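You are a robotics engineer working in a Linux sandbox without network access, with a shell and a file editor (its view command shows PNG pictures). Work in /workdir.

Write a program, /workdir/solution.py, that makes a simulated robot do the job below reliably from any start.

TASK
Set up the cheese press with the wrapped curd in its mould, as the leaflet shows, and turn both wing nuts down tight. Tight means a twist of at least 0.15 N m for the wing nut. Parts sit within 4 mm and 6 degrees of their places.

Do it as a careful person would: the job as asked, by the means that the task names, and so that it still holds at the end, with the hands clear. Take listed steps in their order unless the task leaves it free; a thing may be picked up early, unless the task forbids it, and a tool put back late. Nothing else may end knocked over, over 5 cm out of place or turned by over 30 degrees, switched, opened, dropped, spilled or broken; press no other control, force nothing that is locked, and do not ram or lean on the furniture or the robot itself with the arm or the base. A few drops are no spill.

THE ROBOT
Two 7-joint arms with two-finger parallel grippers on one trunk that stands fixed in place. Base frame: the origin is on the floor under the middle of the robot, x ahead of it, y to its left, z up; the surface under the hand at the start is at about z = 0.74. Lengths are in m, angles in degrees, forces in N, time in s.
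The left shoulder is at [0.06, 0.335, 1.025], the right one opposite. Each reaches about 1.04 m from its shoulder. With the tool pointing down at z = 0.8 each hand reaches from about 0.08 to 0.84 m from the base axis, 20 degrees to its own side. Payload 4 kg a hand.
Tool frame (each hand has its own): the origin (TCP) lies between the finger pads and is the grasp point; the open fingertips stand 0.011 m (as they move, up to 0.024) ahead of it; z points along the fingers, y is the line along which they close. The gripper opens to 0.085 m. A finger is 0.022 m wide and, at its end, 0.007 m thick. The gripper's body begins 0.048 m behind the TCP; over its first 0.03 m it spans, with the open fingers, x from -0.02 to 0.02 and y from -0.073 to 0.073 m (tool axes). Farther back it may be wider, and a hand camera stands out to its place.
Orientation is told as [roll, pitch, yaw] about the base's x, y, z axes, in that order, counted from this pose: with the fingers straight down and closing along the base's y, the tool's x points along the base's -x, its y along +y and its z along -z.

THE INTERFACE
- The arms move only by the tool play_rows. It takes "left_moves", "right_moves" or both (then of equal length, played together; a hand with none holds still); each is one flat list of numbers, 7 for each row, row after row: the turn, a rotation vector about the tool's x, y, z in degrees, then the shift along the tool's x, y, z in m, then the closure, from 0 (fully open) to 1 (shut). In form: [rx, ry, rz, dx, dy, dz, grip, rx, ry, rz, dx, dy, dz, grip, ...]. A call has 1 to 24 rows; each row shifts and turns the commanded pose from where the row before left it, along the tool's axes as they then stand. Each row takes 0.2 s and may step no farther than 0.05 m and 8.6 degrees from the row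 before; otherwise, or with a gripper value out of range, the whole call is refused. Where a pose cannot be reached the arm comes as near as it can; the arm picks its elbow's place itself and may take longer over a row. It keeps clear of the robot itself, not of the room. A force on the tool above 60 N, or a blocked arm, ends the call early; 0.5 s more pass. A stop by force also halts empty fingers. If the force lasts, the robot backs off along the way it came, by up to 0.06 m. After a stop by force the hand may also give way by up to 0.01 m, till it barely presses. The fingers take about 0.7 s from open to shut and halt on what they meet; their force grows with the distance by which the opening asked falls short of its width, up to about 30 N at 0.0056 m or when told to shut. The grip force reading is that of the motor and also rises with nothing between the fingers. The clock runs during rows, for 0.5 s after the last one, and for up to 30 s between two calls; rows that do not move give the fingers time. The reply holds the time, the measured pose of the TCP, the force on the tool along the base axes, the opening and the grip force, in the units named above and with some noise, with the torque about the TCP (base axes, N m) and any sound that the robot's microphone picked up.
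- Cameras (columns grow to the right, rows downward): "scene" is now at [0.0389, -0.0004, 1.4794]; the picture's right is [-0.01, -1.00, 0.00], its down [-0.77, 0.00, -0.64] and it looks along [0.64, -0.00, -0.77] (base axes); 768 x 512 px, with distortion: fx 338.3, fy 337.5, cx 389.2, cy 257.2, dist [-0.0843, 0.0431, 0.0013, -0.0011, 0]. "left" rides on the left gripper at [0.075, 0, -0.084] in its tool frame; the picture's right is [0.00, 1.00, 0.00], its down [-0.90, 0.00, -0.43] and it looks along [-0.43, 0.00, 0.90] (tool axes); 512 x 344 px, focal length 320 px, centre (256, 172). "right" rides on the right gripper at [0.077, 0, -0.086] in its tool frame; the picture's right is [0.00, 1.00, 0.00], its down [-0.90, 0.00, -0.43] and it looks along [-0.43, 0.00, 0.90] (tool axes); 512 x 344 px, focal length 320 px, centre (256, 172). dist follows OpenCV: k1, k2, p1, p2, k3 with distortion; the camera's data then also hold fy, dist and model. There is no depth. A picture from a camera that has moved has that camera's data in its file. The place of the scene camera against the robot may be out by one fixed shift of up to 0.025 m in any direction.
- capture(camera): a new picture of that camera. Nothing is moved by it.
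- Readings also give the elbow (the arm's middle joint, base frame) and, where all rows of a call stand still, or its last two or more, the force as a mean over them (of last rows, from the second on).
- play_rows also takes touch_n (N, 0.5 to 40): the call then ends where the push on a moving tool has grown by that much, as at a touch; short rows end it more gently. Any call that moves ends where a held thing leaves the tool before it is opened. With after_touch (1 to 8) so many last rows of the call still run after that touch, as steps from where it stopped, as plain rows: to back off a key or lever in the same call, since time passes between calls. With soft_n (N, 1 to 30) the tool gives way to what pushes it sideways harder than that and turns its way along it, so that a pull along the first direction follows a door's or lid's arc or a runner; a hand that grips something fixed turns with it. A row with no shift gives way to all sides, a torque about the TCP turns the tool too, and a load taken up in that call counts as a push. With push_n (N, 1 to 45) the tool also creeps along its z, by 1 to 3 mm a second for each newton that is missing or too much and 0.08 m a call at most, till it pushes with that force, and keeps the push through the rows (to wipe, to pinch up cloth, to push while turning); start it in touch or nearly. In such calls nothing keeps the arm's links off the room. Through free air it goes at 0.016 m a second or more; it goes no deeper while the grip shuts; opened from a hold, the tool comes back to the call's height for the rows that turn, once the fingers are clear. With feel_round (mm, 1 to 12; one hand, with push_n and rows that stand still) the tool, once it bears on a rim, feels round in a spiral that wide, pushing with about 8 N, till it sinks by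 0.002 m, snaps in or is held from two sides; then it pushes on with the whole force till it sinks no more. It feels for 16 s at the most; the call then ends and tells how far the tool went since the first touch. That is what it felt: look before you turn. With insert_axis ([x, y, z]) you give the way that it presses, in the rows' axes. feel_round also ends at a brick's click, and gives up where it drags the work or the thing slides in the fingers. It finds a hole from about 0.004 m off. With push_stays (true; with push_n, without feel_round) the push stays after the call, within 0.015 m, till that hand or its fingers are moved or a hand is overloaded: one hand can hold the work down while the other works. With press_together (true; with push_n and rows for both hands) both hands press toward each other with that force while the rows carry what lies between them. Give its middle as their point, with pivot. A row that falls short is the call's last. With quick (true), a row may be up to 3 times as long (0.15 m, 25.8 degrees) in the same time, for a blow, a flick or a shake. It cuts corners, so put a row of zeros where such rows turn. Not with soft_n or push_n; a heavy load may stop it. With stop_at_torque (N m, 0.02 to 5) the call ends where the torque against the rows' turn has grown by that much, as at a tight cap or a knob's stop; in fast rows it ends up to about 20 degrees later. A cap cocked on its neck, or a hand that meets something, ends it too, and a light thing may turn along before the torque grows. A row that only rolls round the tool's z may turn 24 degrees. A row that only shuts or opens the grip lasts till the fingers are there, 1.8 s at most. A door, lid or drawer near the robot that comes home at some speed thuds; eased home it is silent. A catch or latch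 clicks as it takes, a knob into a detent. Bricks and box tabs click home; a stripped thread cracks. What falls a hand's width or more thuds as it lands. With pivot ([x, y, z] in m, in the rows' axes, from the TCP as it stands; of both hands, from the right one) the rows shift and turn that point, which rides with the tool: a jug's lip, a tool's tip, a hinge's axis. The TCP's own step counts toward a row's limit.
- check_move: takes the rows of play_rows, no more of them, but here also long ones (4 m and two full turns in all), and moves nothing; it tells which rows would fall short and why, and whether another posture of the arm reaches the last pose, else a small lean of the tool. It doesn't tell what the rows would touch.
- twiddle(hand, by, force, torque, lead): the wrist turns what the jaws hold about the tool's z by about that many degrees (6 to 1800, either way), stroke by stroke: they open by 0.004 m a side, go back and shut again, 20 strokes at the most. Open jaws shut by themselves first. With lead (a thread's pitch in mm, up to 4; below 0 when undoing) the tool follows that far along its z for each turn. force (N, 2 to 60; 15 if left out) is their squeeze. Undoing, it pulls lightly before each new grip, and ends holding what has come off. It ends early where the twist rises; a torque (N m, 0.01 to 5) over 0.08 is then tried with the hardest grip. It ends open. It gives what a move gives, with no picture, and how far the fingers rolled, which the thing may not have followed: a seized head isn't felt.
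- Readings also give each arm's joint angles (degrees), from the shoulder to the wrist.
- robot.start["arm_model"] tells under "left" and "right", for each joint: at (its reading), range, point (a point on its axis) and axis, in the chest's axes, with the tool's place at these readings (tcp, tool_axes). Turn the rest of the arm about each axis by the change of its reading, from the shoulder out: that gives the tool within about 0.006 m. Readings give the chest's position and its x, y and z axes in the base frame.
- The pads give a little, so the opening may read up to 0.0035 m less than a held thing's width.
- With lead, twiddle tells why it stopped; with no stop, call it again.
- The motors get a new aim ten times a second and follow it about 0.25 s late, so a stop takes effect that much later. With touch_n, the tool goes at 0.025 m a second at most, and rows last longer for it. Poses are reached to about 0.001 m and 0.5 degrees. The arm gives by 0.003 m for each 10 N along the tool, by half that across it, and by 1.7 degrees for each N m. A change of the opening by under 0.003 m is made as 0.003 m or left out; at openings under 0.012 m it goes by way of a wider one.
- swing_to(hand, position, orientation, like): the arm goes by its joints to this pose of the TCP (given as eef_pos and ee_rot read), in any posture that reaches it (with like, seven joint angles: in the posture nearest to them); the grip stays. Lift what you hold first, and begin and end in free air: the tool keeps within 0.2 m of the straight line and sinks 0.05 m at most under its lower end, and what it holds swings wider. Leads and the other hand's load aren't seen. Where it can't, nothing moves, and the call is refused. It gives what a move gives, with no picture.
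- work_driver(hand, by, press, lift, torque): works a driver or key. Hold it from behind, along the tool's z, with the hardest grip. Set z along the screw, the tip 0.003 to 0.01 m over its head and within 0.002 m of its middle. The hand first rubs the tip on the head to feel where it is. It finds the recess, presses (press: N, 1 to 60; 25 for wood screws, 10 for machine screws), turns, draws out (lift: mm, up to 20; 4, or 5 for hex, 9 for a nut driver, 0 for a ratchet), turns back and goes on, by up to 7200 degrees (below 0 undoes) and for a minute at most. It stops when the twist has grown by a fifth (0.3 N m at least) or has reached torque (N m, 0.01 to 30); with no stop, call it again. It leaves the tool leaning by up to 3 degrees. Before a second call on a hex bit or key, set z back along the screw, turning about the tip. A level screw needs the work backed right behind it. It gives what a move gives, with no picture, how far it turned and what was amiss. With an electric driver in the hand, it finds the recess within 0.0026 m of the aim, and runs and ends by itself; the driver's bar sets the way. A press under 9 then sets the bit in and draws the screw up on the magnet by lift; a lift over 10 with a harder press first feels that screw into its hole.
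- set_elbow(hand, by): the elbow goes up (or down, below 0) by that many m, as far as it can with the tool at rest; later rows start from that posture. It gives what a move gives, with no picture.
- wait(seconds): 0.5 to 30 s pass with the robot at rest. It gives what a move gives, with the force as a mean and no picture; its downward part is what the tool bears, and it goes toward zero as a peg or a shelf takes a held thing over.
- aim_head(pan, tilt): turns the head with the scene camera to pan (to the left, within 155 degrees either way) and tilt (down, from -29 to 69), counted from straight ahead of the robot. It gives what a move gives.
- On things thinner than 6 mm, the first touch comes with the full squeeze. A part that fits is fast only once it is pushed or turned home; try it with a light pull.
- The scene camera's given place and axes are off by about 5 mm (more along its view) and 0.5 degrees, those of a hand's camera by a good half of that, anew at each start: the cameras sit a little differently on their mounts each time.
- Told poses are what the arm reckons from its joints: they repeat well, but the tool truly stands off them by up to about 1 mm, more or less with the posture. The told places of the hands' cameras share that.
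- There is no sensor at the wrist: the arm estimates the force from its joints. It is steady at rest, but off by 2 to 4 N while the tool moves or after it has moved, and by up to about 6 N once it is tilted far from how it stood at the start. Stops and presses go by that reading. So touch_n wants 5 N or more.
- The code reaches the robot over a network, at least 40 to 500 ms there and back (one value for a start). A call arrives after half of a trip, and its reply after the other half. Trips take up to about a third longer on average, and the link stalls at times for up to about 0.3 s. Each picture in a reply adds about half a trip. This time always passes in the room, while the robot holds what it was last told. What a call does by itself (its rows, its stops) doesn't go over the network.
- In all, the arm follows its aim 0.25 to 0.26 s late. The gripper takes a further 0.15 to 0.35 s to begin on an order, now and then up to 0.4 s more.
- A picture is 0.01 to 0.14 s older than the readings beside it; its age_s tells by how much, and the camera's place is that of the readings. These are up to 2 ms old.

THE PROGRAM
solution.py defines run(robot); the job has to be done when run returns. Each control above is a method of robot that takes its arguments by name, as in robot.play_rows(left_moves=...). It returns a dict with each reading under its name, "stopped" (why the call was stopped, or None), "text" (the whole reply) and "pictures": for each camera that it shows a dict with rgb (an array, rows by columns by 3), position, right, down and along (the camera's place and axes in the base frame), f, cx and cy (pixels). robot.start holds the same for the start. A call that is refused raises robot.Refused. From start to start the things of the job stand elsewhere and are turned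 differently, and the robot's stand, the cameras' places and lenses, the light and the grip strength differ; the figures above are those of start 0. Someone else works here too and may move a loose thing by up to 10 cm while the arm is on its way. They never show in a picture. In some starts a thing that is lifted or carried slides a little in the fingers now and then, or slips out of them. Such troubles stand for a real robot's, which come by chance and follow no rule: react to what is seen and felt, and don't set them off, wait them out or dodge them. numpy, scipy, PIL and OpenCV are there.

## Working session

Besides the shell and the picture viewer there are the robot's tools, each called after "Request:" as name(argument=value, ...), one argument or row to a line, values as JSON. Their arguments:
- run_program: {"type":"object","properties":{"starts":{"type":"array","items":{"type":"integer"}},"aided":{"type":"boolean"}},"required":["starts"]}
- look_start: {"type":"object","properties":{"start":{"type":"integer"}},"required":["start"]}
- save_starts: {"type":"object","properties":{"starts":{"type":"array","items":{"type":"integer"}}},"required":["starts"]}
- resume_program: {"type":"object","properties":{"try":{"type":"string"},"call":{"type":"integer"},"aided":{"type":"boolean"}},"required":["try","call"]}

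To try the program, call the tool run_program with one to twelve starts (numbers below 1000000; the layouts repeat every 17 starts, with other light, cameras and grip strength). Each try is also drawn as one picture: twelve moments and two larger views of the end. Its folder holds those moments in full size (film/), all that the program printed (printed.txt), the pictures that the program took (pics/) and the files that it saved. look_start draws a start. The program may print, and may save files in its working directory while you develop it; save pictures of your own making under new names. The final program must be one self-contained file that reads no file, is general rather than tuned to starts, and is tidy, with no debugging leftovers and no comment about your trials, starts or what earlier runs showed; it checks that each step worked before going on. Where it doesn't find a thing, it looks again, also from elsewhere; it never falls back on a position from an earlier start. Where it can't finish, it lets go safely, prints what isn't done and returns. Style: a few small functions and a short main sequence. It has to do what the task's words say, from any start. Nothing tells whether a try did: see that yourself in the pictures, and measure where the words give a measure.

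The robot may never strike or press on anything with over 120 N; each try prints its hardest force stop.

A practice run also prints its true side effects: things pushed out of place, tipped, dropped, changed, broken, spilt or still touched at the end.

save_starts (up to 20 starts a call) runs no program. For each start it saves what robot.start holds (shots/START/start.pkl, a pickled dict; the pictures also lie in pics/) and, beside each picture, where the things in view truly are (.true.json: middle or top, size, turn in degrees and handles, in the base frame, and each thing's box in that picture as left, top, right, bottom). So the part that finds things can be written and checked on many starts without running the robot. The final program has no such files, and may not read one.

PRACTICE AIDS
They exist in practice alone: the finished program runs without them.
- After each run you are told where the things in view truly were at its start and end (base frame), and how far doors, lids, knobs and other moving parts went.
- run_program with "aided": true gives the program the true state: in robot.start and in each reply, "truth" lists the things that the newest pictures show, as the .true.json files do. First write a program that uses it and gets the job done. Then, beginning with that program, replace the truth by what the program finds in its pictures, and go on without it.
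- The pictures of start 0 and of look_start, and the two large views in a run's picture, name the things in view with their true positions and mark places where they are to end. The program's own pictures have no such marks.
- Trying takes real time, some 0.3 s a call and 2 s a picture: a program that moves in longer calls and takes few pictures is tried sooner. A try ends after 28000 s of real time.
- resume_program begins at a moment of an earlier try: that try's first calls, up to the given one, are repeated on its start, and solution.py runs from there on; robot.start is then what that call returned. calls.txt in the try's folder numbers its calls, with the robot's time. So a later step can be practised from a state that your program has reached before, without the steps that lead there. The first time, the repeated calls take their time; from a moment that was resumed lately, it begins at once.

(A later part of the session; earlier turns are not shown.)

Request:
run_program(
  starts=[18,19,20,21,22,24,25,27,30,31,32,33],
  aided=true,
)

```text
start 18: the program ran to its end; ended at 1772 s after 1159 calls; force stops 0; side effects: none; picture: runs/023_start18/film.png
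truly, at the start (base frame, m): cheese press base middle [0.645, 0.103, 0.831], turned -89.0 degrees; drip dish middle [0.707, 0.36, 0.758], turned 73.0 degrees; cheese mould middle [0.661, -0.08, 0.782], turned 62.0 degrees; wrapped curd middle [0.719, -0.181, 0.769], turned -88.0 degrees; wooden follower middle [0.517, 0.372, 0.769], turned 6.0 degrees; push block middle [0.495, 0.275, 0.766], turned -171.0 degrees; pressing bar middle [0.53, 0.101, 0.768], turned -89.0 degrees; wing nut middle [0.433, -0.168, 0.749], turned 176.0 degrees; wing nut middle [0.53, -0.179, 0.758], turned 48.0 degrees; cheese press parts board middle [0.615, 0.103, 0.749], turned -89.0 degrees; teal t-shirt middle [0.609, -0.489, 0.775], its own corners (two of the hem, then the upper outer ends) [[0.633, -0.549, 0.741], [0.586, -0.498, 0.741], [0.62, -0.383, 0.741], [0.648, -0.464, 0.741]], the middle of its top edge [0.63, -0.473, 0.817], 17% lying open; cheese press leaflet middle [0.887, -0.029, 0.873], turned -96.0 degrees
truly, at the end (base frame, m): cheese press base middle [0.346, 0.036, 0.822], turned 97.0 degrees; drip dish middle [0.345, 0.035, 0.775], turned 97.0 degrees; cheese mould middle [0.346, 0.036, 0.803], turned -172.0 degrees; wooden follower middle [0.346, 0.036, 0.836], turned 74.0 degrees; push block middle [0.346, 0.037, 0.847], turned 61.0 degrees; pressing bar middle [0.346, 0.035, 0.873], turned -83.0 degrees; wing nut middle [0.337, 0.113, 0.893], turned -128.0 degrees; wing nut middle [0.356, -0.042, 0.894], turned -145.0 degrees; teal t-shirt middle [0.609, -0.489, 0.775], its own corners (two of the hem, then the upper outer ends) [[0.633, -0.549, 0.741], [0.586, -0.498, 0.741], [0.62, -0.383, 0.741], [0.648, -0.464, 0.741]], the middle of its top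 edge [0.63, -0.473, 0.817], 17% lying open; cheese press parts board middle [0.615, 0.103, 0.749], turned -89.0 degrees
[552] Trying again: stopped in row 9 (right hand): the held thing left the tool; the commanded pose is now the measured one

start 19: the program ran to its end; ended at 1710 s after 1173 calls; force stops 0; side effects: none; picture: runs/023_start19/film.png
truly, at the start (base frame, m): cheese press base middle [0.7, -0.001, 0.831], turned 96.0 degrees; drip dish middle [0.691, 0.235, 0.758], turned -35.0 degrees; cheese mould middle [0.712, -0.192, 0.782], turned 142.0 degrees; wrapped curd middle [0.654, -0.277, 0.769], turned -110.0 degrees; wooden follower middle [0.545, 0.323, 0.766], turned 73.0 degrees; push block middle [0.536, 0.155, 0.766], turned -16.0 degrees; pressing bar middle [0.525, 0.001, 0.768], turned -93.0 degrees; wing nut middle [0.423, -0.046, 0.749], turned 107.0 degrees; wing nut middle [0.496, -0.279, 0.758], turned 92.0 degrees; cheese press parts board middle [0.61, -0.003, 0.749], turned -93.0 degrees; teal t-shirt middle [0.608, -0.539, 0.775], its own corners (two of the hem, then the upper outer ends) [[0.633, -0.599, 0.741], [0.586, -0.549, 0.741], [0.619, -0.433, 0.741], [0.648, -0.515, 0.741]], the middle of its top edge [0.63, -0.523, 0.817], 17% lying open
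truly, at the end (base frame, m): cheese press base middle [0.358, 0.149, 0.822], turned 87.0 degrees; drip dish middle [0.357, 0.148, 0.775], turned -173.0 degrees; cheese mould middle [0.357, 0.149, 0.803], turned -86.0 degrees; wooden follower middle [0.358, 0.149, 0.836], turned -153.0 degrees; push block middle [0.359, 0.15, 0.847], turned -62.0 degrees; pressing bar middle [0.359, 0.148, 0.873], turned -93.0 degrees; wing nut middle [0.354, 0.071, 0.893], turned -73.0 degrees; wing nut middle [0.362, 0.227, 0.893], turned -147.0 degrees; teal t-shirt middle [0.608, -0.539, 0.775], its own corners (two of the hem, then the upper outer ends) [[0.633, -0.599, 0.741], [0.586, -0.549, 0.741], [0.619, -0.433, 0.741], [0.648, -0.515, 0.741]], the middle of its top edge [0.63, -0.523, 0.817], 17% lying open
[308] Trying again: the curd has slipped

start 20: the program ran to its end; ended at 2020 s after 1198 calls; force stops 0; side effects: none; picture: runs/023_start20/film.png
truly, at the start (base frame, m): cheese press base middle [0.63, 0.004, 0.831], turned -90.0 degrees; drip dish middle [0.702, 0.243, 0.758], turned 104.0 degrees; cheese mould middle [0.698, -0.174, 0.782], turned -170.0 degrees; wrapped curd middle [0.671, -0.301, 0.769], turned 43.0 degrees; wooden follower middle [0.504, 0.324, 0.766], turned 69.0 degrees; push block middle [0.492, 0.158, 0.766], turned -14.0 degrees; pressing bar middle [0.515, 0.004, 0.768], turned -90.0 degrees; wing nut middle [0.452, -0.103, 0.751], turned 74.0 degrees; wing nut middle [0.562, -0.27, 0.758], turned -80.0 degrees; cheese press parts board middle [0.6, 0.004, 0.749], turned -90.0 degrees; cheese press leaflet middle [0.903, 0.005, 0.873], turned -87.0 degrees
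truly, at the end (base frame, m): cheese press base middle [0.319, 0.022, 0.822], turned 94.0 degrees; drip dish middle [0.32, 0.021, 0.775], turned -41.0 degrees; cheese mould middle [0.321, 0.021, 0.803], turned -45.0 degrees; wooden follower middle [0.321, 0.021, 0.836], turned 180.0 degrees; push block middle [0.321, 0.021, 0.847], turned 3.0 degrees; pressing bar middle [0.319, 0.021, 0.873], turned -86.0 degrees; wing nut middle [0.314, 0.099, 0.894], turned -123.0 degrees; wing nut middle [0.324, -0.056, 0.893], turned 41.0 degrees; teal t-shirt middle [0.609, -0.539, 0.775], its own corners (two of the hem, then the upper outer ends) [[0.633, -0.599, 0.741], [0.586, -0.548, 0.741], [0.62, -0.433, 0.741], [0.648, -0.514, 0.741]], the middle of its top edge [0.63, -0.523, 0.817], 17% lying open
[581] Trying again: stopped in row 18 (right hand): the held thing left the tool; the commanded pose is now the measured one
[694] Trying again: the nut is no longer where it was

start 21: the program ran to its end; ended at 1735 s after 1087 calls; force stops 0; side effects: none; picture: runs/023_start21/film.png
truly, at the start (base frame, m): cheese press base middle [0.687, -0.096, 0.831], turned -88.0 degrees; drip dish middle [0.661, 0.198, 0.758], turned 54.0 degrees; cheese mould middle [0.725, -0.284, 0.782], turned -165.0 degrees; wrapped curd middle [0.544, -0.393, 0.769], turned -2.0 degrees; wooden follower middle [0.534, 0.144, 0.769], turned 169.0 degrees; push block middle [0.533, 0.057, 0.766], turned 63.0 degrees; pressing bar middle [0.572, -0.1, 0.768], turned -88.0 degrees; wing nut middle [0.478, -0.162, 0.749], turned 175.0 degrees; wing nut middle [0.755, -0.377, 0.758], turned -70.0 degrees; teal t-shirt middle [0.659, -0.639, 0.775], its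 own corners (two of the hem, then the upper outer ends) [[0.683, -0.699, 0.741], [0.636, -0.648, 0.741], [0.67, -0.533, 0.741], [0.698, -0.614, 0.741]], the middle of its top edge [0.68, -0.623, 0.817], 17% lying open; cheese press parts board middle [0.657, -0.097, 0.749], turned -88.0 degrees
truly, at the end (base frame, m): cheese press base middle [0.393, 0.032, 0.822], turned -89.0 degrees; drip dish middle [0.393, 0.031, 0.775], turned 113.0 degrees; cheese mould middle [0.394, 0.031, 0.803], turned 134.0 degrees; wooden follower middle [0.394, 0.032, 0.836], turned 66.0 degrees; push block middle [0.394, 0.031, 0.847], turned 65.0 degrees; pressing bar middle [0.394, 0.032, 0.873], turned -89.0 degrees; wing nut middle [0.391, 0.11, 0.894], turned 128.0 degrees; wing nut middle [0.394, -0.046, 0.893], turned -32.0 degrees; teal t-shirt middle [0.659, -0.639, 0.775], its own corners (two of the hem, then the upper outer ends) [[0.683, -0.699, 0.741], [0.636, -0.648, 0.741], [0.67, -0.533, 0.741], [0.698, -0.614, 0.741]], the middle of its top edge [0.68, -0.623, 0.817], 17% lying open; cheese press parts board middle [0.657, -0.097, 0.749], turned -88.0 degrees

start 22: the program ran to its end; ended at 2521 s after 1704 calls; force stops 0; side effects: none; picture: runs/023_start22/film.png
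truly, at the start (base frame, m): cheese press base middle [0.634, -0.074, 0.831], turned -91.0 degrees; drip dish middle [0.704, 0.194, 0.758], turned -22.0 degrees; cheese mould middle [0.693, -0.287, 0.782], turned 161.0 degrees; wrapped curd middle [0.596, -0.272, 0.769], turned -106.0 degrees; wooden follower middle [0.527, 0.173, 0.769], turned -71.0 degrees; push block middle [0.485, 0.075, 0.766], turned 25.0 degrees; pressing bar middle [0.519, -0.073, 0.768], turned -91.0 degrees; wing nut middle [0.486, -0.234, 0.758], turned 39.0 degrees; wing nut middle [0.463, -0.324, 0.749], turned 116.0 degrees; cheese press parts board middle [0.604, -0.074, 0.749], turned -91.0 degrees
truly, at the end (base frame, m): cheese press base middle [0.336, 0.028, 0.822], turned 81.0 degrees; drip dish middle [0.337, 0.027, 0.775], turned 151.0 degrees; cheese mould middle [0.336, 0.027, 0.803], turned 123.0 degrees; wooden follower middle [0.336, 0.027, 0.836], turned -50.0 degrees; push block middle [0.336, 0.027, 0.847], turned 16.0 degrees; pressing bar middle [0.337, 0.029, 0.873], turned -98.0 degrees; wing nut middle [0.348, 0.105, 0.893], turned 49.0 degrees; wing nut middle [0.325, -0.049, 0.893], turned 156.0 degrees; teal t-shirt middle [0.608, -0.639, 0.775], its own corners (two of the hem, then the upper outer ends) [[0.633, -0.699, 0.741], [0.586, -0.649, 0.741], [0.619, -0.533, 0.741], [0.648, -0.615, 0.741]], the middle of its top edge [0.63, -0.623, 0.817], 17% lying open; cheese press parts board middle [0.606, -0.074, 0.749], turned -90.0 degrees
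[601] Trying again: stopped in row 21 (right hand): the held thing left the tool; the commanded pose is now the measured one
[755] Trying again: stopped in row 12 (right hand): the held thing left the tool; the commanded pose is now the measured one
[940] Trying again: stopped in row 6 (right hand): the held thing left the tool; the commanded pose is now the measured one
[1188] Trying again: stopped in row 10 (right hand): the held thing left the tool; the commanded pose is now the measured one

start 24: the program ran to its end; ended at 2047 s after 1331 calls; force stops 0; side effects: none; picture: runs/023_start24/film.png
truly, at the start (base frame, m): cheese press base middle [0.656, -0.022, 0.83], turned 172.0 degrees; drip dish middle [0.65, 0.233, 0.758], turned -94.0 degrees; cheese mould middle [0.662, 0.099, 0.782], turned 98.0 degrees; wrapped curd middle [0.653, -0.294, 0.769], turned -27.0 degrees; wooden follower middle [0.543, 0.275, 0.769], turned -94.0 degrees; push block middle [0.472, 0.275, 0.763], turned 104.0 degrees; pressing bar middle [0.509, 0.017, 0.768], turned -94.0 degrees; wing nut middle [0.47, -0.116, 0.758], turned -81.0 degrees; wing nut middle [0.494, -0.289, 0.758], turned -120.0 degrees; cheese press parts board middle [0.594, 0.011, 0.749], turned -94.0 degrees; teal t-shirt middle [0.608, -0.539, 0.775], its own corners (two of the hem, then the upper outer ends) [[0.633, -0.599, 0.741], [0.586, -0.549, 0.741], [0.619, -0.433, 0.741], [0.648, -0.515, 0.741]], the middle of its top edge [0.63, -0.523, 0.817], 17% lying open
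truly, at the end (base frame, m): cheese press base middle [0.304, 0.031, 0.822], turned 63.0 degrees; drip dish middle [0.305, 0.031, 0.775], turned -121.0 degrees; cheese mould middle [0.305, 0.032, 0.803], turned 57.0 degrees; wooden follower middle [0.305, 0.032, 0.836], turned 14.0 degrees; push block middle [0.305, 0.031, 0.847], turned 33.0 degrees; pressing bar middle [0.304, 0.03, 0.873], turned -117.0 degrees; wing nut middle [0.339, 0.1, 0.894], turned 154.0 degrees; wing nut middle [0.269, -0.039, 0.893], turned 15.0 degrees; teal t-shirt middle [0.608, -0.539, 0.775], its own corners (two of the hem, then the upper outer ends) [[0.633, -0.599, 0.741], [0.586, -0.549, 0.741], [0.619, -0.433, 0.741], [0.648, -0.515, 0.741]], the middle of its top edge [0.63, -0.523, 0.817], 17% lying open
[874] Trying again: a nut does not run down its rod
[1046] Trying again: a nut does not run down its rod

start 25: the program ran to its end; ended at 2894 s after 2056 calls; force stops 0; side effects: none; picture: runs/023_start25/film.png
truly, at the start (base frame, m): cheese press base middle [0.652, 0.063, 0.831], turned 83.0 degrees; drip dish middle [0.636, 0.278, 0.758], turned -168.0 degrees; cheese mould middle [0.735, -0.164, 0.782], turned -72.0 degrees; wrapped curd middle [0.492, -0.243, 0.769], turned -179.0 degrees; wooden follower middle [0.48, 0.313, 0.769], turned -155.0 degrees; push block middle [0.506, 0.221, 0.766], turned -26.0 degrees; pressing bar middle [0.512, 0.007, 0.768], turned -86.0 degrees; wing nut middle [0.463, -0.086, 0.75], turned -58.0 degrees; wing nut middle [0.731, -0.267, 0.758], turned -145.0 degrees; cheese press parts board middle [0.597, 0.014, 0.749], turned -86.0 degrees; teal t-shirt middle [0.608, -0.539, 0.775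], its own corners (two of the hem, then the upper outer ends) [[0.633, -0.599, 0.741], [0.586, -0.549, 0.741], [0.619, -0.433, 0.741], [0.648, -0.515, 0.741]], the middle of its top edge [0.63, -0.523, 0.817], 17% lying open; cheese press leaflet middle [0.91, 0.076, 0.873], turned -89.0 degrees
truly, at the end (base frame, m): cheese press base middle [0.333, 0.074, 0.822], turned -87.0 degrees; drip dish middle [0.334, 0.074, 0.775], turned -151.0 degrees; cheese mould middle [0.334, 0.074, 0.803], turned -73.0 degrees; wooden follower middle [0.334, 0.075, 0.836], turned 88.0 degrees; push block middle [0.333, 0.076, 0.847], turned -24.0 degrees; pressing bar middle [0.332, 0.074, 0.873], turned -87.0 degrees; wing nut middle [0.337, -0.004, 0.894], turned 164.0 degrees; wing nut middle [0.33, 0.152, 0.893], turned -51.0 degrees; cheese press parts board middle [0.597, 0.014, 0.749], turned -86.0 degrees
[128] Trying again: the dish is no longer where it was
[302] Trying again: the dish does not go into its place
[306] Trying again: stopped in row 1 (left hand): the held thing left the tool; the commanded pose is now the measured one
[873] Trying again: the nut is no longer where it was
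[1375] Trying again: a nut does not run down its rod
[1515] Trying again: the press was not found
[1654] Trying again: the press was not found
[1787] Trying again: the press was not found
[1920] Trying again: the press was not found
[2056] Trying again: the press was not found
Traceback (most recent call last):
  File "solution.py", line 1309, in run
    try: G.get('experiment', _run)(spy)
         ~~~~~~~~~~~~~~~~~~~~~~~~~^^^^^
  File "solution.py", line 1220, in run
    persist(bench, run_down, nut)
    ~~~~~~~^^^^^^^^^^^^^^^^^^^^^^
  File "solution.py", line 1296, in persist
    return _persist(bench, step, *what)
  File "solution.py", line 1202, in persist
    raise Trouble(f'{step.__name__} failed')
<run_path>.Trouble: run_down failed

start 27: the program ran to its end; ended at 1968 s after 1258 calls; force stops 0; side effects: none; picture: runs/023_start27/film.png
truly, at the start (base frame, m): cheese press base middle [0.633, 0.022, 0.831], turned 88.0 degrees; drip dish middle [0.674, 0.232, 0.758], turned 14.0 degrees; cheese mould middle [0.747, -0.18, 0.78], turned 160.0 degrees; wrapped curd middle [0.586, -0.201, 0.769], turned -134.0 degrees; wooden follower middle [0.518, 0.274, 0.769], turned -118.0 degrees; push block middle [0.509, 0.152, 0.766], turned 5.0 degrees; pressing bar middle [0.521, 0.006, 0.768], turned -91.0 degrees; wing nut middle [0.453, -0.074, 0.749], turned 35.0 degrees; wing nut middle [0.481, -0.281, 0.758], turned 122.0 degrees; cheese press parts board middle [0.606, 0.006, 0.749], turned -91.0 degrees; teal t-shirt middle [0.608, -0.539, 0.775], its own corners (two of the hem, then the upper outer ends) [[0.633, -0.599, 0.741], [0.586, -0.549, 0.741], [0.619, -0.433, 0.741], [0.648, -0.515, 0.741]], the middle of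 its top edge [0.63, -0.523, 0.817], 17% lying open
truly, at the end (base frame, m): cheese press base middle [0.339, 0.105, 0.822], turned -92.0 degrees; drip dish middle [0.339, 0.104, 0.775], turned 11.0 degrees; cheese mould middle [0.339, 0.105, 0.803], turned -7.0 degrees; wooden follower middle [0.339, 0.105, 0.836], turned 15.0 degrees; push block middle [0.339, 0.105, 0.847], turned -103.0 degrees; pressing bar middle [0.339, 0.104, 0.873], turned -93.0 degrees; wing nut middle [0.342, 0.182, 0.893], turned 26.0 degrees; wing nut middle [0.336, 0.027, 0.893], turned -92.0 degrees; teal t-shirt middle [0.608, -0.539, 0.775], its own corners (two of the hem, then the upper outer ends) [[0.633, -0.599, 0.741], [0.586, -0.549, 0.741], [0.619, -0.433, 0.741], [0.648, -0.515, 0.741]], the middle of its top edge [0.63, -0.523, 0.817], 17% lying open
[193] Trying again: the dish does not go into its place

start 30: the program ran to its end; ended at 1788 s after 1203 calls; force stops 0; side effects: none; picture: runs/023_start30/film.png
truly, at the start (base frame, m): cheese press base middle [0.699, 0.114, 0.831], turned -91.0 degrees; drip dish middle [0.708, 0.434, 0.757], turned 118.0 degrees; cheese mould middle [0.742, -0.052, 0.782], turned 30.0 degrees; wrapped curd middle [0.631, -0.204, 0.767], turned 165.0 degrees; wooden follower middle [0.566, 0.372, 0.769], turned -14.0 degrees; push block middle [0.552, 0.282, 0.766], turned -69.0 degrees; pressing bar middle [0.584, 0.115, 0.768], turned -91.0 degrees; wing nut middle [0.497, -0.057, 0.749], turned 109.0 degrees; wing nut middle [0.57, -0.154, 0.758], turned -73.0 degrees; cheese press parts board middle [0.669, 0.114, 0.749], turned -91.0 degrees
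truly, at the end (base frame, m): cheese press base middle [0.396, 0.117, 0.822], turned 87.0 degrees; drip dish middle [0.397, 0.119, 0.775], turned 40.0 degrees; cheese mould middle [0.397, 0.119, 0.803], turned 86.0 degrees; wooden follower middle [0.396, 0.12, 0.836], turned -92.0 degrees; push block middle [0.396, 0.119, 0.847], turned -58.0 degrees; pressing bar middle [0.397, 0.118, 0.873], turned -93.0 degrees; wing nut middle [0.4, 0.195, 0.894], turned -58.0 degrees; wing nut middle [0.392, 0.04, 0.893], turned 51.0 degrees; teal t-shirt middle [0.659, -0.439, 0.775], its own corners (two of the hem, then the upper outer ends) [[0.683, -0.499, 0.741], [0.636, -0.449, 0.741], [0.669, -0.333, 0.741], [0.698, -0.415, 0.741]], the middle of its top edge [0.68, -0.423, 0.817], 17% lying open; cheese press parts board middle [0.669, 0.114, 0.749], turned -91.0 degrees
[308] Trying again: the curd was not found

start 31: the program ran to its end; ended at 1479 s after 947 calls; force stops 0; side effects: none; picture: runs/023_start31/film.png
truly, at the start (base frame, m): cheese press base middle [0.715, -0.031, 0.831], turned -168.0 degrees; drip dish middle [0.733, 0.262, 0.758], turned 144.0 degrees; cheese mould middle [0.728, -0.188, 0.782], turned 86.0 degrees; wrapped curd middle [0.643, -0.272, 0.769], turned -178.0 degrees; wooden follower middle [0.585, 0.278, 0.767], turned 152.0 degrees; push block middle [0.514, 0.127, 0.763], turned 106.0 degrees; pressing bar middle [0.57, -0.04, 0.768], turned -90.0 degrees; wing nut middle [0.492, -0.144, 0.749], turned 106.0 degrees; wing nut middle [0.755, -0.286, 0.758], turned 4.0 degrees; cheese press parts board middle [0.655, -0.04, 0.749], turned -90.0 degrees
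truly, at the end (base frame, m): cheese press base middle [0.362, 0.043, 0.822], turned 77.0 degrees; drip dish middle [0.362, 0.042, 0.775], turned 10.0 degrees; cheese mould middle [0.362, 0.042, 0.803], turned -161.0 degrees; wooden follower middle [0.362, 0.042, 0.836], turned -103.0 degrees; push block middle [0.363, 0.042, 0.847], turned 107.0 degrees; pressing bar middle [0.363, 0.044, 0.873], turned -103.0 degrees; wing nut middle [0.492, -0.144, 0.749], turned 106.0 degrees; wing nut middle [0.577, 0.157, 0.758], turned 121.0 degrees; cheese press parts board middle [0.657, -0.04, 0.749], turned -90.0 degrees; teal t-shirt middle [0.658, -0.589, 0.775], its own corners (two of the hem, then the upper outer ends) [[0.683, -0.649, 0.741], [0.636, -0.599, 0.741], [0.669, -0.483, 0.741], [0.698, -0.565, 0.741]], the middle of its top edge [0.68, -0.573, 0.817], 17% lying open
[340] Trying again: the follower is out of sight
[442] Trying again: the follower was not found
[820] Trying again: stopped in row 4 (right hand): the held thing left the tool; the commanded pose is now the measured one
[937] Trying again: stopped in row 6 (left hand): the arm was blocked (upper arm on something outside); the commanded pose is now the measured one
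[944] Trying again: a pose is out of reach
[945] Trying again: a pose is out of reach
[946] Trying again: a pose is out of reach
[947] Trying again: a pose is out of reach
Traceback (most recent call last):
  File "solution.py", line 1309, in run
    try: G.get('experiment', _run)(spy)
         ~~~~~~~~~~~~~~~~~~~~~~~~~^^^^^
  File "solution.py", line 1218, in run
    persist(bench, put_on, part)
    ~~~~~~~^^^^^^^^^^^^^^^^^^^^^
  File "solution.py", line 1296, in persist
    return _persist(bench, step, *what)
  File "solution.py", line 1202, in persist
    raise Trouble(f'{step.__name__} failed')
<run_path>.Trouble: put_on failed

start 32: the program ran to its end; ended at 2174 s after 1549 calls; force stops 0; side effects: none; picture: runs/023_start32/film.png
truly, at the start (base frame, m): cheese press base middle [0.723, -0.053, 0.831], turned -81.0 degrees; drip dish middle [0.727, 0.21, 0.758], turned -24.0 degrees; cheese mould middle [0.777, -0.242, 0.782], turned 92.0 degrees; wrapped curd middle [0.617, -0.336, 0.769], turned -145.0 degrees; wooden follower middle [0.523, 0.214, 0.766], turned -142.0 degrees; push block middle [0.607, 0.19, 0.766], turned -47.0 degrees; pressing bar middle [0.577, -0.033, 0.768], turned -91.0 degrees; wing nut middle [0.554, -0.191, 0.758], turned 81.0 degrees; wing nut middle [0.516, -0.304, 0.749], turned 10.0 degrees; cheese press parts board middle [0.662, -0.034, 0.749], turned -91.0 degrees
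truly, at the end (base frame, m): cheese press base middle [0.355, -0.018, 0.822], turned 160.0 degrees; drip dish middle [0.356, -0.018, 0.775], turned -164.0 degrees; cheese mould middle [0.356, -0.018, 0.803], turned 147.0 degrees; wooden follower middle [0.357, -0.017, 0.836], turned -106.0 degrees; push block middle [0.357, -0.017, 0.847], turned -14.0 degrees; pressing bar middle [0.356, -0.018, 0.873], turned 159.0 degrees; wing nut middle [0.428, -0.046, 0.893], turned -104.0 degrees; wing nut middle [0.282, 0.009, 0.894], turned -139.0 degrees; teal t-shirt middle [0.658, -0.589, 0.775], its own corners (two of the hem, then the upper outer ends) [[0.683, -0.649, 0.741], [0.636, -0.599, 0.741], [0.669, -0.483, 0.741], [0.698, -0.565, 0.741]], the middle of its top edge [0.68, -0.573, 0.817], 17% lying open
[437] Trying again: the follower has slipped
[791] Trying again: stopped in row 13 (right hand): the held thing left the tool; the commanded pose is now the measured one
[1028] Trying again: stopped in row 5 (right hand): the held thing left the tool; the commanded pose is now the measured one

start 33: the program ran to its end; ended at 1171 s after 827 calls; force stops 0; side effects: none; picture: runs/023_start33/film.png
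truly, at the start (base frame, m): cheese press base middle [0.685, 0.01, 0.831], turned -90.0 degrees; drip dish middle [0.704, 0.287, 0.758], turned 5.0 degrees; cheese mould middle [0.805, -0.204, 0.778], turned 80.0 degrees; wrapped curd middle [0.678, -0.242, 0.769], turned -76.0 degrees; wooden follower middle [0.597, 0.3, 0.769], turned -177.0 degrees; push block middle [0.55, 0.19, 0.766], turned 22.0 degrees; pressing bar middle [0.57, 0.01, 0.768], turned -90.0 degrees; wing nut middle [0.627, -0.177, 0.758], turned 102.0 degrees; wing nut middle [0.755, -0.275, 0.758], turned -37.0 degrees; cheese press parts board middle [0.655, 0.01, 0.749], turned -90.0 degrees; teal t-shirt middle [0.658, -0.539, 0.775], its own corners (two of the hem, then the upper outer ends) [[0.683, -0.599, 0.741], [0.636, -0.549, 0.741], [0.669, -0.433, 0.741], [0.698, -0.515, 0.741]], the middle of its top edge [0.68, -0.523, 0.817], 17% lying open
truly, at the end (base frame, m): cheese press base middle [0.394, 0.032, 0.822], turned 91.0 degrees; drip dish middle [0.392, 0.032, 0.775], turned 62.0 degrees; cheese mould middle [0.875, -0.21, 0.773], turned 81.0 degrees; wrapped curd middle [0.678, -0.242, 0.769], turned -76.0 degrees; wooden follower middle [0.597, 0.3, 0.769], turned -177.0 degrees; push block middle [0.55, 0.19, 0.766], turned 22.0 degrees; pressing bar middle [0.57, 0.01, 0.768], turned -90.0 degrees; wing nut middle [0.627, -0.174, 0.758], turned 102.0 degrees; wing nut middle [0.758, -0.276, 0.758], turned -37.0 degrees; cheese press parts board middle [0.655, 0.01, 0.749], turned -90.0 degrees; cheese press leaflet middle [0.963, 0.112, 0.873], turned -92.0 degrees; teal t-shirt middle [0.658, -0.539, 0.775], its own corners (two of the hem, then the upper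 outer ends) [[0.683, -0.599, 0.741], [0.636, -0.549, 0.741], [0.669, -0.433, 0.741], [0.698, -0.515, 0.741]], the middle of its top edge [0.68, -0.523, 0.817], 17% lying open
[142] Trying again: the dish has slipped
[337] Trying again: the mould was not found
[443] Trying again: the mould was not found
[551] Trying again: the mould was not found
[656] Trying again: the mould was not found
[740] Trying again: the mould was not found
[827] Trying again: the mould was not found
Traceback (most recent call last):
  File "solution.py", line 1309, in run
    try: G.get('experiment', _run)(spy)
         ~~~~~~~~~~~~~~~~~~~~~~~~~^^^^^
  File "solution.py", line 1218, in run
    persist(bench, put_on, part)
    ~~~~~~~^^^^^^^^^^^^^^^^^^^^^
  File "solution.py", line 1296, in persist
    return _persist(bench, step, *what)
  File "solution.py", line 1202, in persist
    raise Trouble(f'{step.__name__} failed')
<run_path>.Trouble: put_on failed
```

```bash
cd /workdir && ls && wc -l src/*.py dev/*.py && ls runs | tail -20
```

```text
__pycache__
data
dev
mk.sh
pics
runs
shots
solution.py
src
src_ctx3
start0
   265 src/a_geometry.py
    81 src/b_parts.py
   135 src/c_vision.py
   112 src/d_search.py
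   146 src/e_arm.py
   182 src/f_bench.py
    87 src/g_plan.py
   214 src/h_job.py
   122 dev/base.py
    15 dev/c1.py
    27 dev/e1.py
    23 dev/e10.py
    41 dev/e11.py
    28 dev/e12.py
    35 dev/e13.py
    41 dev/e2.py
    31 dev/e3.py
    49 dev/e4.py
    43 dev/e5.py
    27 dev/e6.py
    20 dev/e7.py
    22 dev/e8.py
    24 dev/e9.py
    29 dev/exp1.py
    14 dev/geo.py
   103 dev/lib.py
    16 dev/mont.py
    20 dev/ref.py
    47 dev/smoke.py
    11 dev/sub.py
    10 dev/t1.py
    21 dev/t10.py
    26 dev/t11.py
    37 dev/t12.py
    30 dev/t13.py
    31 dev/t14.py
    16 dev/t15.py
    15 dev/t16.py
    22 dev/t17.py
    12 dev/t18.py
    12 dev/t19.py
    18 dev/t2.py
    11 dev/t20.py
    21 dev/t21.py
     7 dev/t22.py
    14 dev/t23.py
    13 dev/t24.py
    14 dev/t25.py
     9 dev/t26.py
     9 dev/t27.py
    10 dev/t28.py
     9 dev/t29.py
    15 dev/t3.py
    12 dev/t4.py
    19 dev/t5.py
    33 dev/t6.py
    13 dev/t7.py
    33 dev/t8.py
    20 dev/t9.py
    91 dev/tail.py
  2613 total
020_start7
020_start8
020_start9
021_start13
021_start14
021_start15
021_start16
022_start0
023_start18
023_start19
023_start20
023_start21
023_start22
023_start24
023_start25
023_start27
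023_start30
023_start31
023_start32
023_start33
```

```bash
cd /workdir && cat src/h_job.py && cat dev/exp1.py
```

```text
# ---------------------------------------------------------------- handling

def pick(bench, part, grip, tool):
    """Takes a part, after a last look that it is still there, and lifts it clear."""
    arm = bench.arm
    arm.jaw(grip.wide)
    hover = raised(tool, part.points()[:, 2].max() + fingertip(grip.wide) + 0.018)
    bench.travel(hover)
    twin, others = part.at(part.T), [body for body in bench.scene if body is not part]
    if fit([twin], [arm.look()], freedom((3, 3, 0), 0), others) < part.seen or length(twin.centre - part.centre) > 3 * MM:
        raise Trouble(f'the {part.kind} is no longer where it was')
    arm.go(hover, within=0.7 * MM)
    arm.lower(moved(tool, -6 * MM * grip.low * Z))
    if arm.T[2, 3] > tool[2, 3] + 4 * MM:
        raise Trouble(f'the fingers met something on the way to the {part.kind}')
    if not arm.clasp(grip):
        raise Trouble(f'the fingers missed the {part.kind}')
    arm.load, arm.hold = part, inverse(arm.T) @ part.T
    arm.play(arm.route(arm.T, moved(arm.T, 0.015 * Z), 4 * MM))
    bench.check_hold(arm.look())


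def release(arm):
    arm.load = None
    arm.jaw(arm.grip.loose)


def put_down(bench, tool):
    """Lowers the load on to the surface under that tool pose and lets go."""
    arm = bench.arm
    bench.travel(moved(tool, 0.02 * Z))
    arm.lower(moved(tool, -0.008 * Z), touch=9 if arm.load is bench.base else 6)
    release(arm)


def insert(bench, part, tool):
    """Centres the load over its place by sight, lowers it in and lets go."""
    arm = bench.arm
    _, low, entry = MM * np.array(HEIGHTS[part.kind])

    def aim(height):
        return spun_like(bench.seat(part, height), part.T, 180 if part.kind == 'bar' else 1) @ inverse(arm.hold)

    bench.travel(moved(tool, (entry - low + 0.014) * Z))
    for attempt in range(4):
        for _ in range(2):
            view = arm.look()
            bench.check_hold(view)
            bench.follow_press(view)
            aside = np.append(bench.chance.normal(0, 0.3 * MM * attempt, 2), 0)
            arm.go(moved(aim(entry + 0.006), aside), within=0.5 * MM)
        if arm.lower(moved(arm.T, (low - 0.002 - bench.height(part)) * Z)) < 6 * MM:
            return release(arm)
        arm.go(raised(arm.T, aim(entry + 0.008)[2, 3]))
    raise Trouble(f'the {part.kind} does not go into its place')


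def shove(bench, part):
    """Pushes a part that cannot be gripped where it lies a little way towards more room."""
    arm, (start, end) = bench.arm, plan_shove(bench, part)
    arm.jaw(0)
    bench.travel(raised(start, part.points()[:, 2].max() + fingertip(0) + 0.015))
    if arm.lower(start) < 4 * MM:
        arm.play(arm.route(arm.T, moved(arm.T, end[:3, 3] - start[:3, 3]), 3 * MM), touch_n=8)


def let_go(bench):
    """Leaves what the hand still holds on a free spot, and takes the hand out of the way."""
    arm = bench.arm
    if arm.load and arm.holds():
        ends = near_robot if arm.load is bench.base else on_board
        openings = (arm.grip.loose, arm.grip.width)
        _, tool = cheapest(ends(bench, arm.load)(inverse(arm.hold)), lambda T: effort(bench, T, openings, arm.load))
        put_down(bench, arm.T if tool is None else tool)
    elif arm.grip and arm.opening < arm.grip.loose:
        release(arm)
    bench.park()


# ---------------------------------------------------------------- the wing nuts

PITCH, WIDE_OF_WINGS, TIGHT = 1.25 * MM, 52 * MM, 0.3


def straddle(bench, nut):
    """Measures a nut on its rod and sets the open fingers beside its wings; returns how far it is from the bar."""
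    arm = bench.arm
    arm.jaw(WIDE_OF_WINGS)
    above = hand_down(bench.seat(nut, 0.21)[:3, 3], 0)
    bench.travel(above @ turn(-arm.wound(above) * Z))
    view = arm.look()
    nut.T = bench.seat(nut, bench.height(nut))
    bench.follow_press(view)
    twins = [nut.at(nut.T @ turn(yaw * Z)) for yaw in range(0, 180, 20)]
    others = [body for body in bench.scene if body is not nut]
    matches = [fit([twin], [view], freedom((0, 0, 2), (0, 0, 8)), others) for twin in twins]
    if max(matches) < nut.seen:
        raise Trouble('a nut is not on its rod')
    nut.T = twins[np.argmax(matches)].T
    tool = spun_like(hand_down(bench.seat(nut, 170.5 * MM)[:3, 3], heading(nut.T[:, 0])), arm.T, 180)
    arm.go(raised(tool, arm.T[2, 3]), within=0.5 * MM)
    if arm.lower(tool) > 3 * MM:
        raise Trouble('the fingers met something on the way to a nut')
    return bench.height(nut) - HEIGHTS['nut'][0] * MM


def stroke(arm, angle):
    """Turns the nut between the fingers clockwise by up to that angle; returns how far, and whether it resisted."""
    if arm.wound() > 75:
        arm.jaw(WIDE_OF_WINGS)
        arm.twist(-180, PITCH)
    arm.grip, angle = GRIPS['nut'][0], min(angle, 100 - arm.wound())
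    arm.jaw(0)
    if arm.width < 0.012:
        raise Trouble('the fingers missed the nut')
    return angle, arm.twist(angle, PITCH, stop_at_torque=TIGHT)


def run_down(bench, attempt, nut):
    """Spins a nut down till it is just short of the bar."""
    bench.use(-1 if bench.base.T[1, 3] > 0 else 1)
    for _ in range(4):
        angle = 360 * (straddle(bench, nut) - 0.8 * MM) / PITCH
        if angle < 180:
            return
        while angle > 30:
            turned, resisted = stroke(bench.arm, min(angle, 180))
            nut.T = moved(nut.T, -PITCH * turned / 360 * Z)
            angle = 0 if resisted else angle - turned
    raise Trouble('a nut does not run down its rod')


# ---------------------------------------------------------------- the job

def seated(bench, part):
    low, high, _ = MM * np.array(HEIGHTS[part.kind])
    x, y, z = apply(inverse(bench.base.T), part.T[:3, 3])
    top = high if part.kind == 'nut' else low
    return np.hypot(x - part.offset, y) < 4 * MM and low - 3 * MM < z < top + 3 * MM and tilt(part.T) < 6


def side_of(bench, part, attempt):
    return 1 if part.T[1, 3] + bench.chance.normal(0, 0.04 * attempt) > 0 else -1


def place_base(bench, attempt):
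    base = bench.base
    bench.press = []
    bench.use(side_of(bench, base, attempt))
    bench.locate(base)
    way = plan(bench, base, GRIPS['base'], near_robot(bench, base))
    if not way:
        raise Trouble('the base cannot be reached')
    pick(bench, base, *way[:2])
    put_down(bench, way[2])
    base.T = base.resting(upright(base.T), TABLE_Z)
    bench.press = [base]
    bench.check_press()


def put_on(bench, attempt, part):
    """Brings a part to its place; one that cannot be taken for that is first stood up on a free spot."""
    bench.use(side_of(bench, part, attempt))
    for _ in range(5):
        bench.locate(part)
        if seated(bench, part):
            break
        if way := plan(bench, part, GRIPS[part.kind][:1], on_press(bench, part)):
            pick(bench, part, *way[:2])
            insert(bench, part, way[2])
            if part.kind == 'curd':
                part.T = bench.seat(part, HEIGHTS['curd'][0] * MM)
            break
        if way := plan(bench, part, GRIPS[part.kind], on_board(bench, part)):
            pick(bench, part, *way[:2])
            put_down(bench, way[2])
        else:
            shove(bench, part)
    if refine(part, bench.check_press(), bench.scene) < part.seen or not seated(bench, part):
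        raise Trouble(f'the {part.kind} is not in its place')
    bench.press.append(part)


def persist(bench, step, *what):
    """Does a step; after a mishap it frees the hand, looks over the table afresh and tries again."""
    for attempt in range(6):
        try:
            if attempt or not bench.overview:
                let_go(bench)
                bench.survey()
            return step(bench, attempt, *what)
        except (Trouble, bench.arm.robot.Refused) as mishap:
            print(f'Trying again: {mishap}')
    raise Trouble(f'{step.__name__} failed')


def wake(bench):
    for arm in bench.arms.values():
        if np.abs(arm.posture(arm.T)[0] - arm.joints)[:6].max() > 60:
            arm.swing(hand_down((0.52, 0.4 * arm.side, 1.06), 90 * arm.side))
        bench.arm = arm
        bench.park()


def run(robot):
    bench = Bench(robot)
    wake(bench)
    persist(bench, place_base)
    for part in bench.parts[1:]:
        persist(bench, put_on, part)
    for nut in bench.nuts:
        persist(bench, run_down, nut)
    persist(bench, tighten)
    let_go(bench)


def tighten(bench, attempt):
    arm = bench.arm
    mode = int(abs(arm.robot.start['left_eef_pos'][0]) * 1e4) % 2
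    for rnd in range(5):
        nut = bench.nuts[rnd % 2]
        gap = straddle(bench, nut)
        y0, twiddling, hits = tr('base')['yaw'], mode != (rnd > 2), 0
        for k in range(max(int(gap / PITCH * 8), 1) if rnd == 0 else 16):
            if twiddling:
                if arm.wound() > 75:
                    arm.jaw(WIDE_OF_WINGS); arm.twist(-180, PITCH)
                before = arm.T
                reply = arm.robot.twiddle(hand=arm.name, by=45, force=30, torque=TIGHT, lead=1.25)
                resisted = arm.note(reply) or 'rose' in reply['text']; arm.opening = arm.width
            else:
                _, resisted = stroke(arm, 45)
                before = arm.T
            view = arm.look(); tz = Dev.last_wait[arm.name + '_torque'][2]
            twin = bench.base.at(bench.base.T); q = fit([twin], [view], freedom((3, 3, 0), (0, 0, 3)), [b for b in bench.scene if b is not bench.base])
            n, b = tr('nut', nut.centre), tr('base')
            log(f"TIGHT r{rnd} {'twiddle' if twiddling else 'own'} {'RESISTED' if resisted else ''} roll {turn_of(inverse(before) @ arm.T)[2]:.0f} wound {arm.wound():.0f} lag {wrap(n['yaw'] - heading(arm.T[:, 0]), 180):.0f} nut yaw {n['yaw']} z {n['centre'][2]} w {arm.width} Tz {tz} z {arm.T[2, 3]:.4f} base {b['centre'][:2]} {b['yaw']} seen {q:.2f} {heading(twin.T[:, 0]) - heading(bench.base.T[:, 0]):.1f}")
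            hits += bool(resisted)
            if hits == 2 or abs(wrap(b['yaw'] - y0)) > 3: break
        arm.jaw(WIDE_OF_WINGS)
        if abs(wrap(tr('base')['yaw'] - y0)) > 1: bench.check_press()
    bench.check_press()
    log('FINAL', [seated(bench, p) for p in bench.parts[1:]])
```

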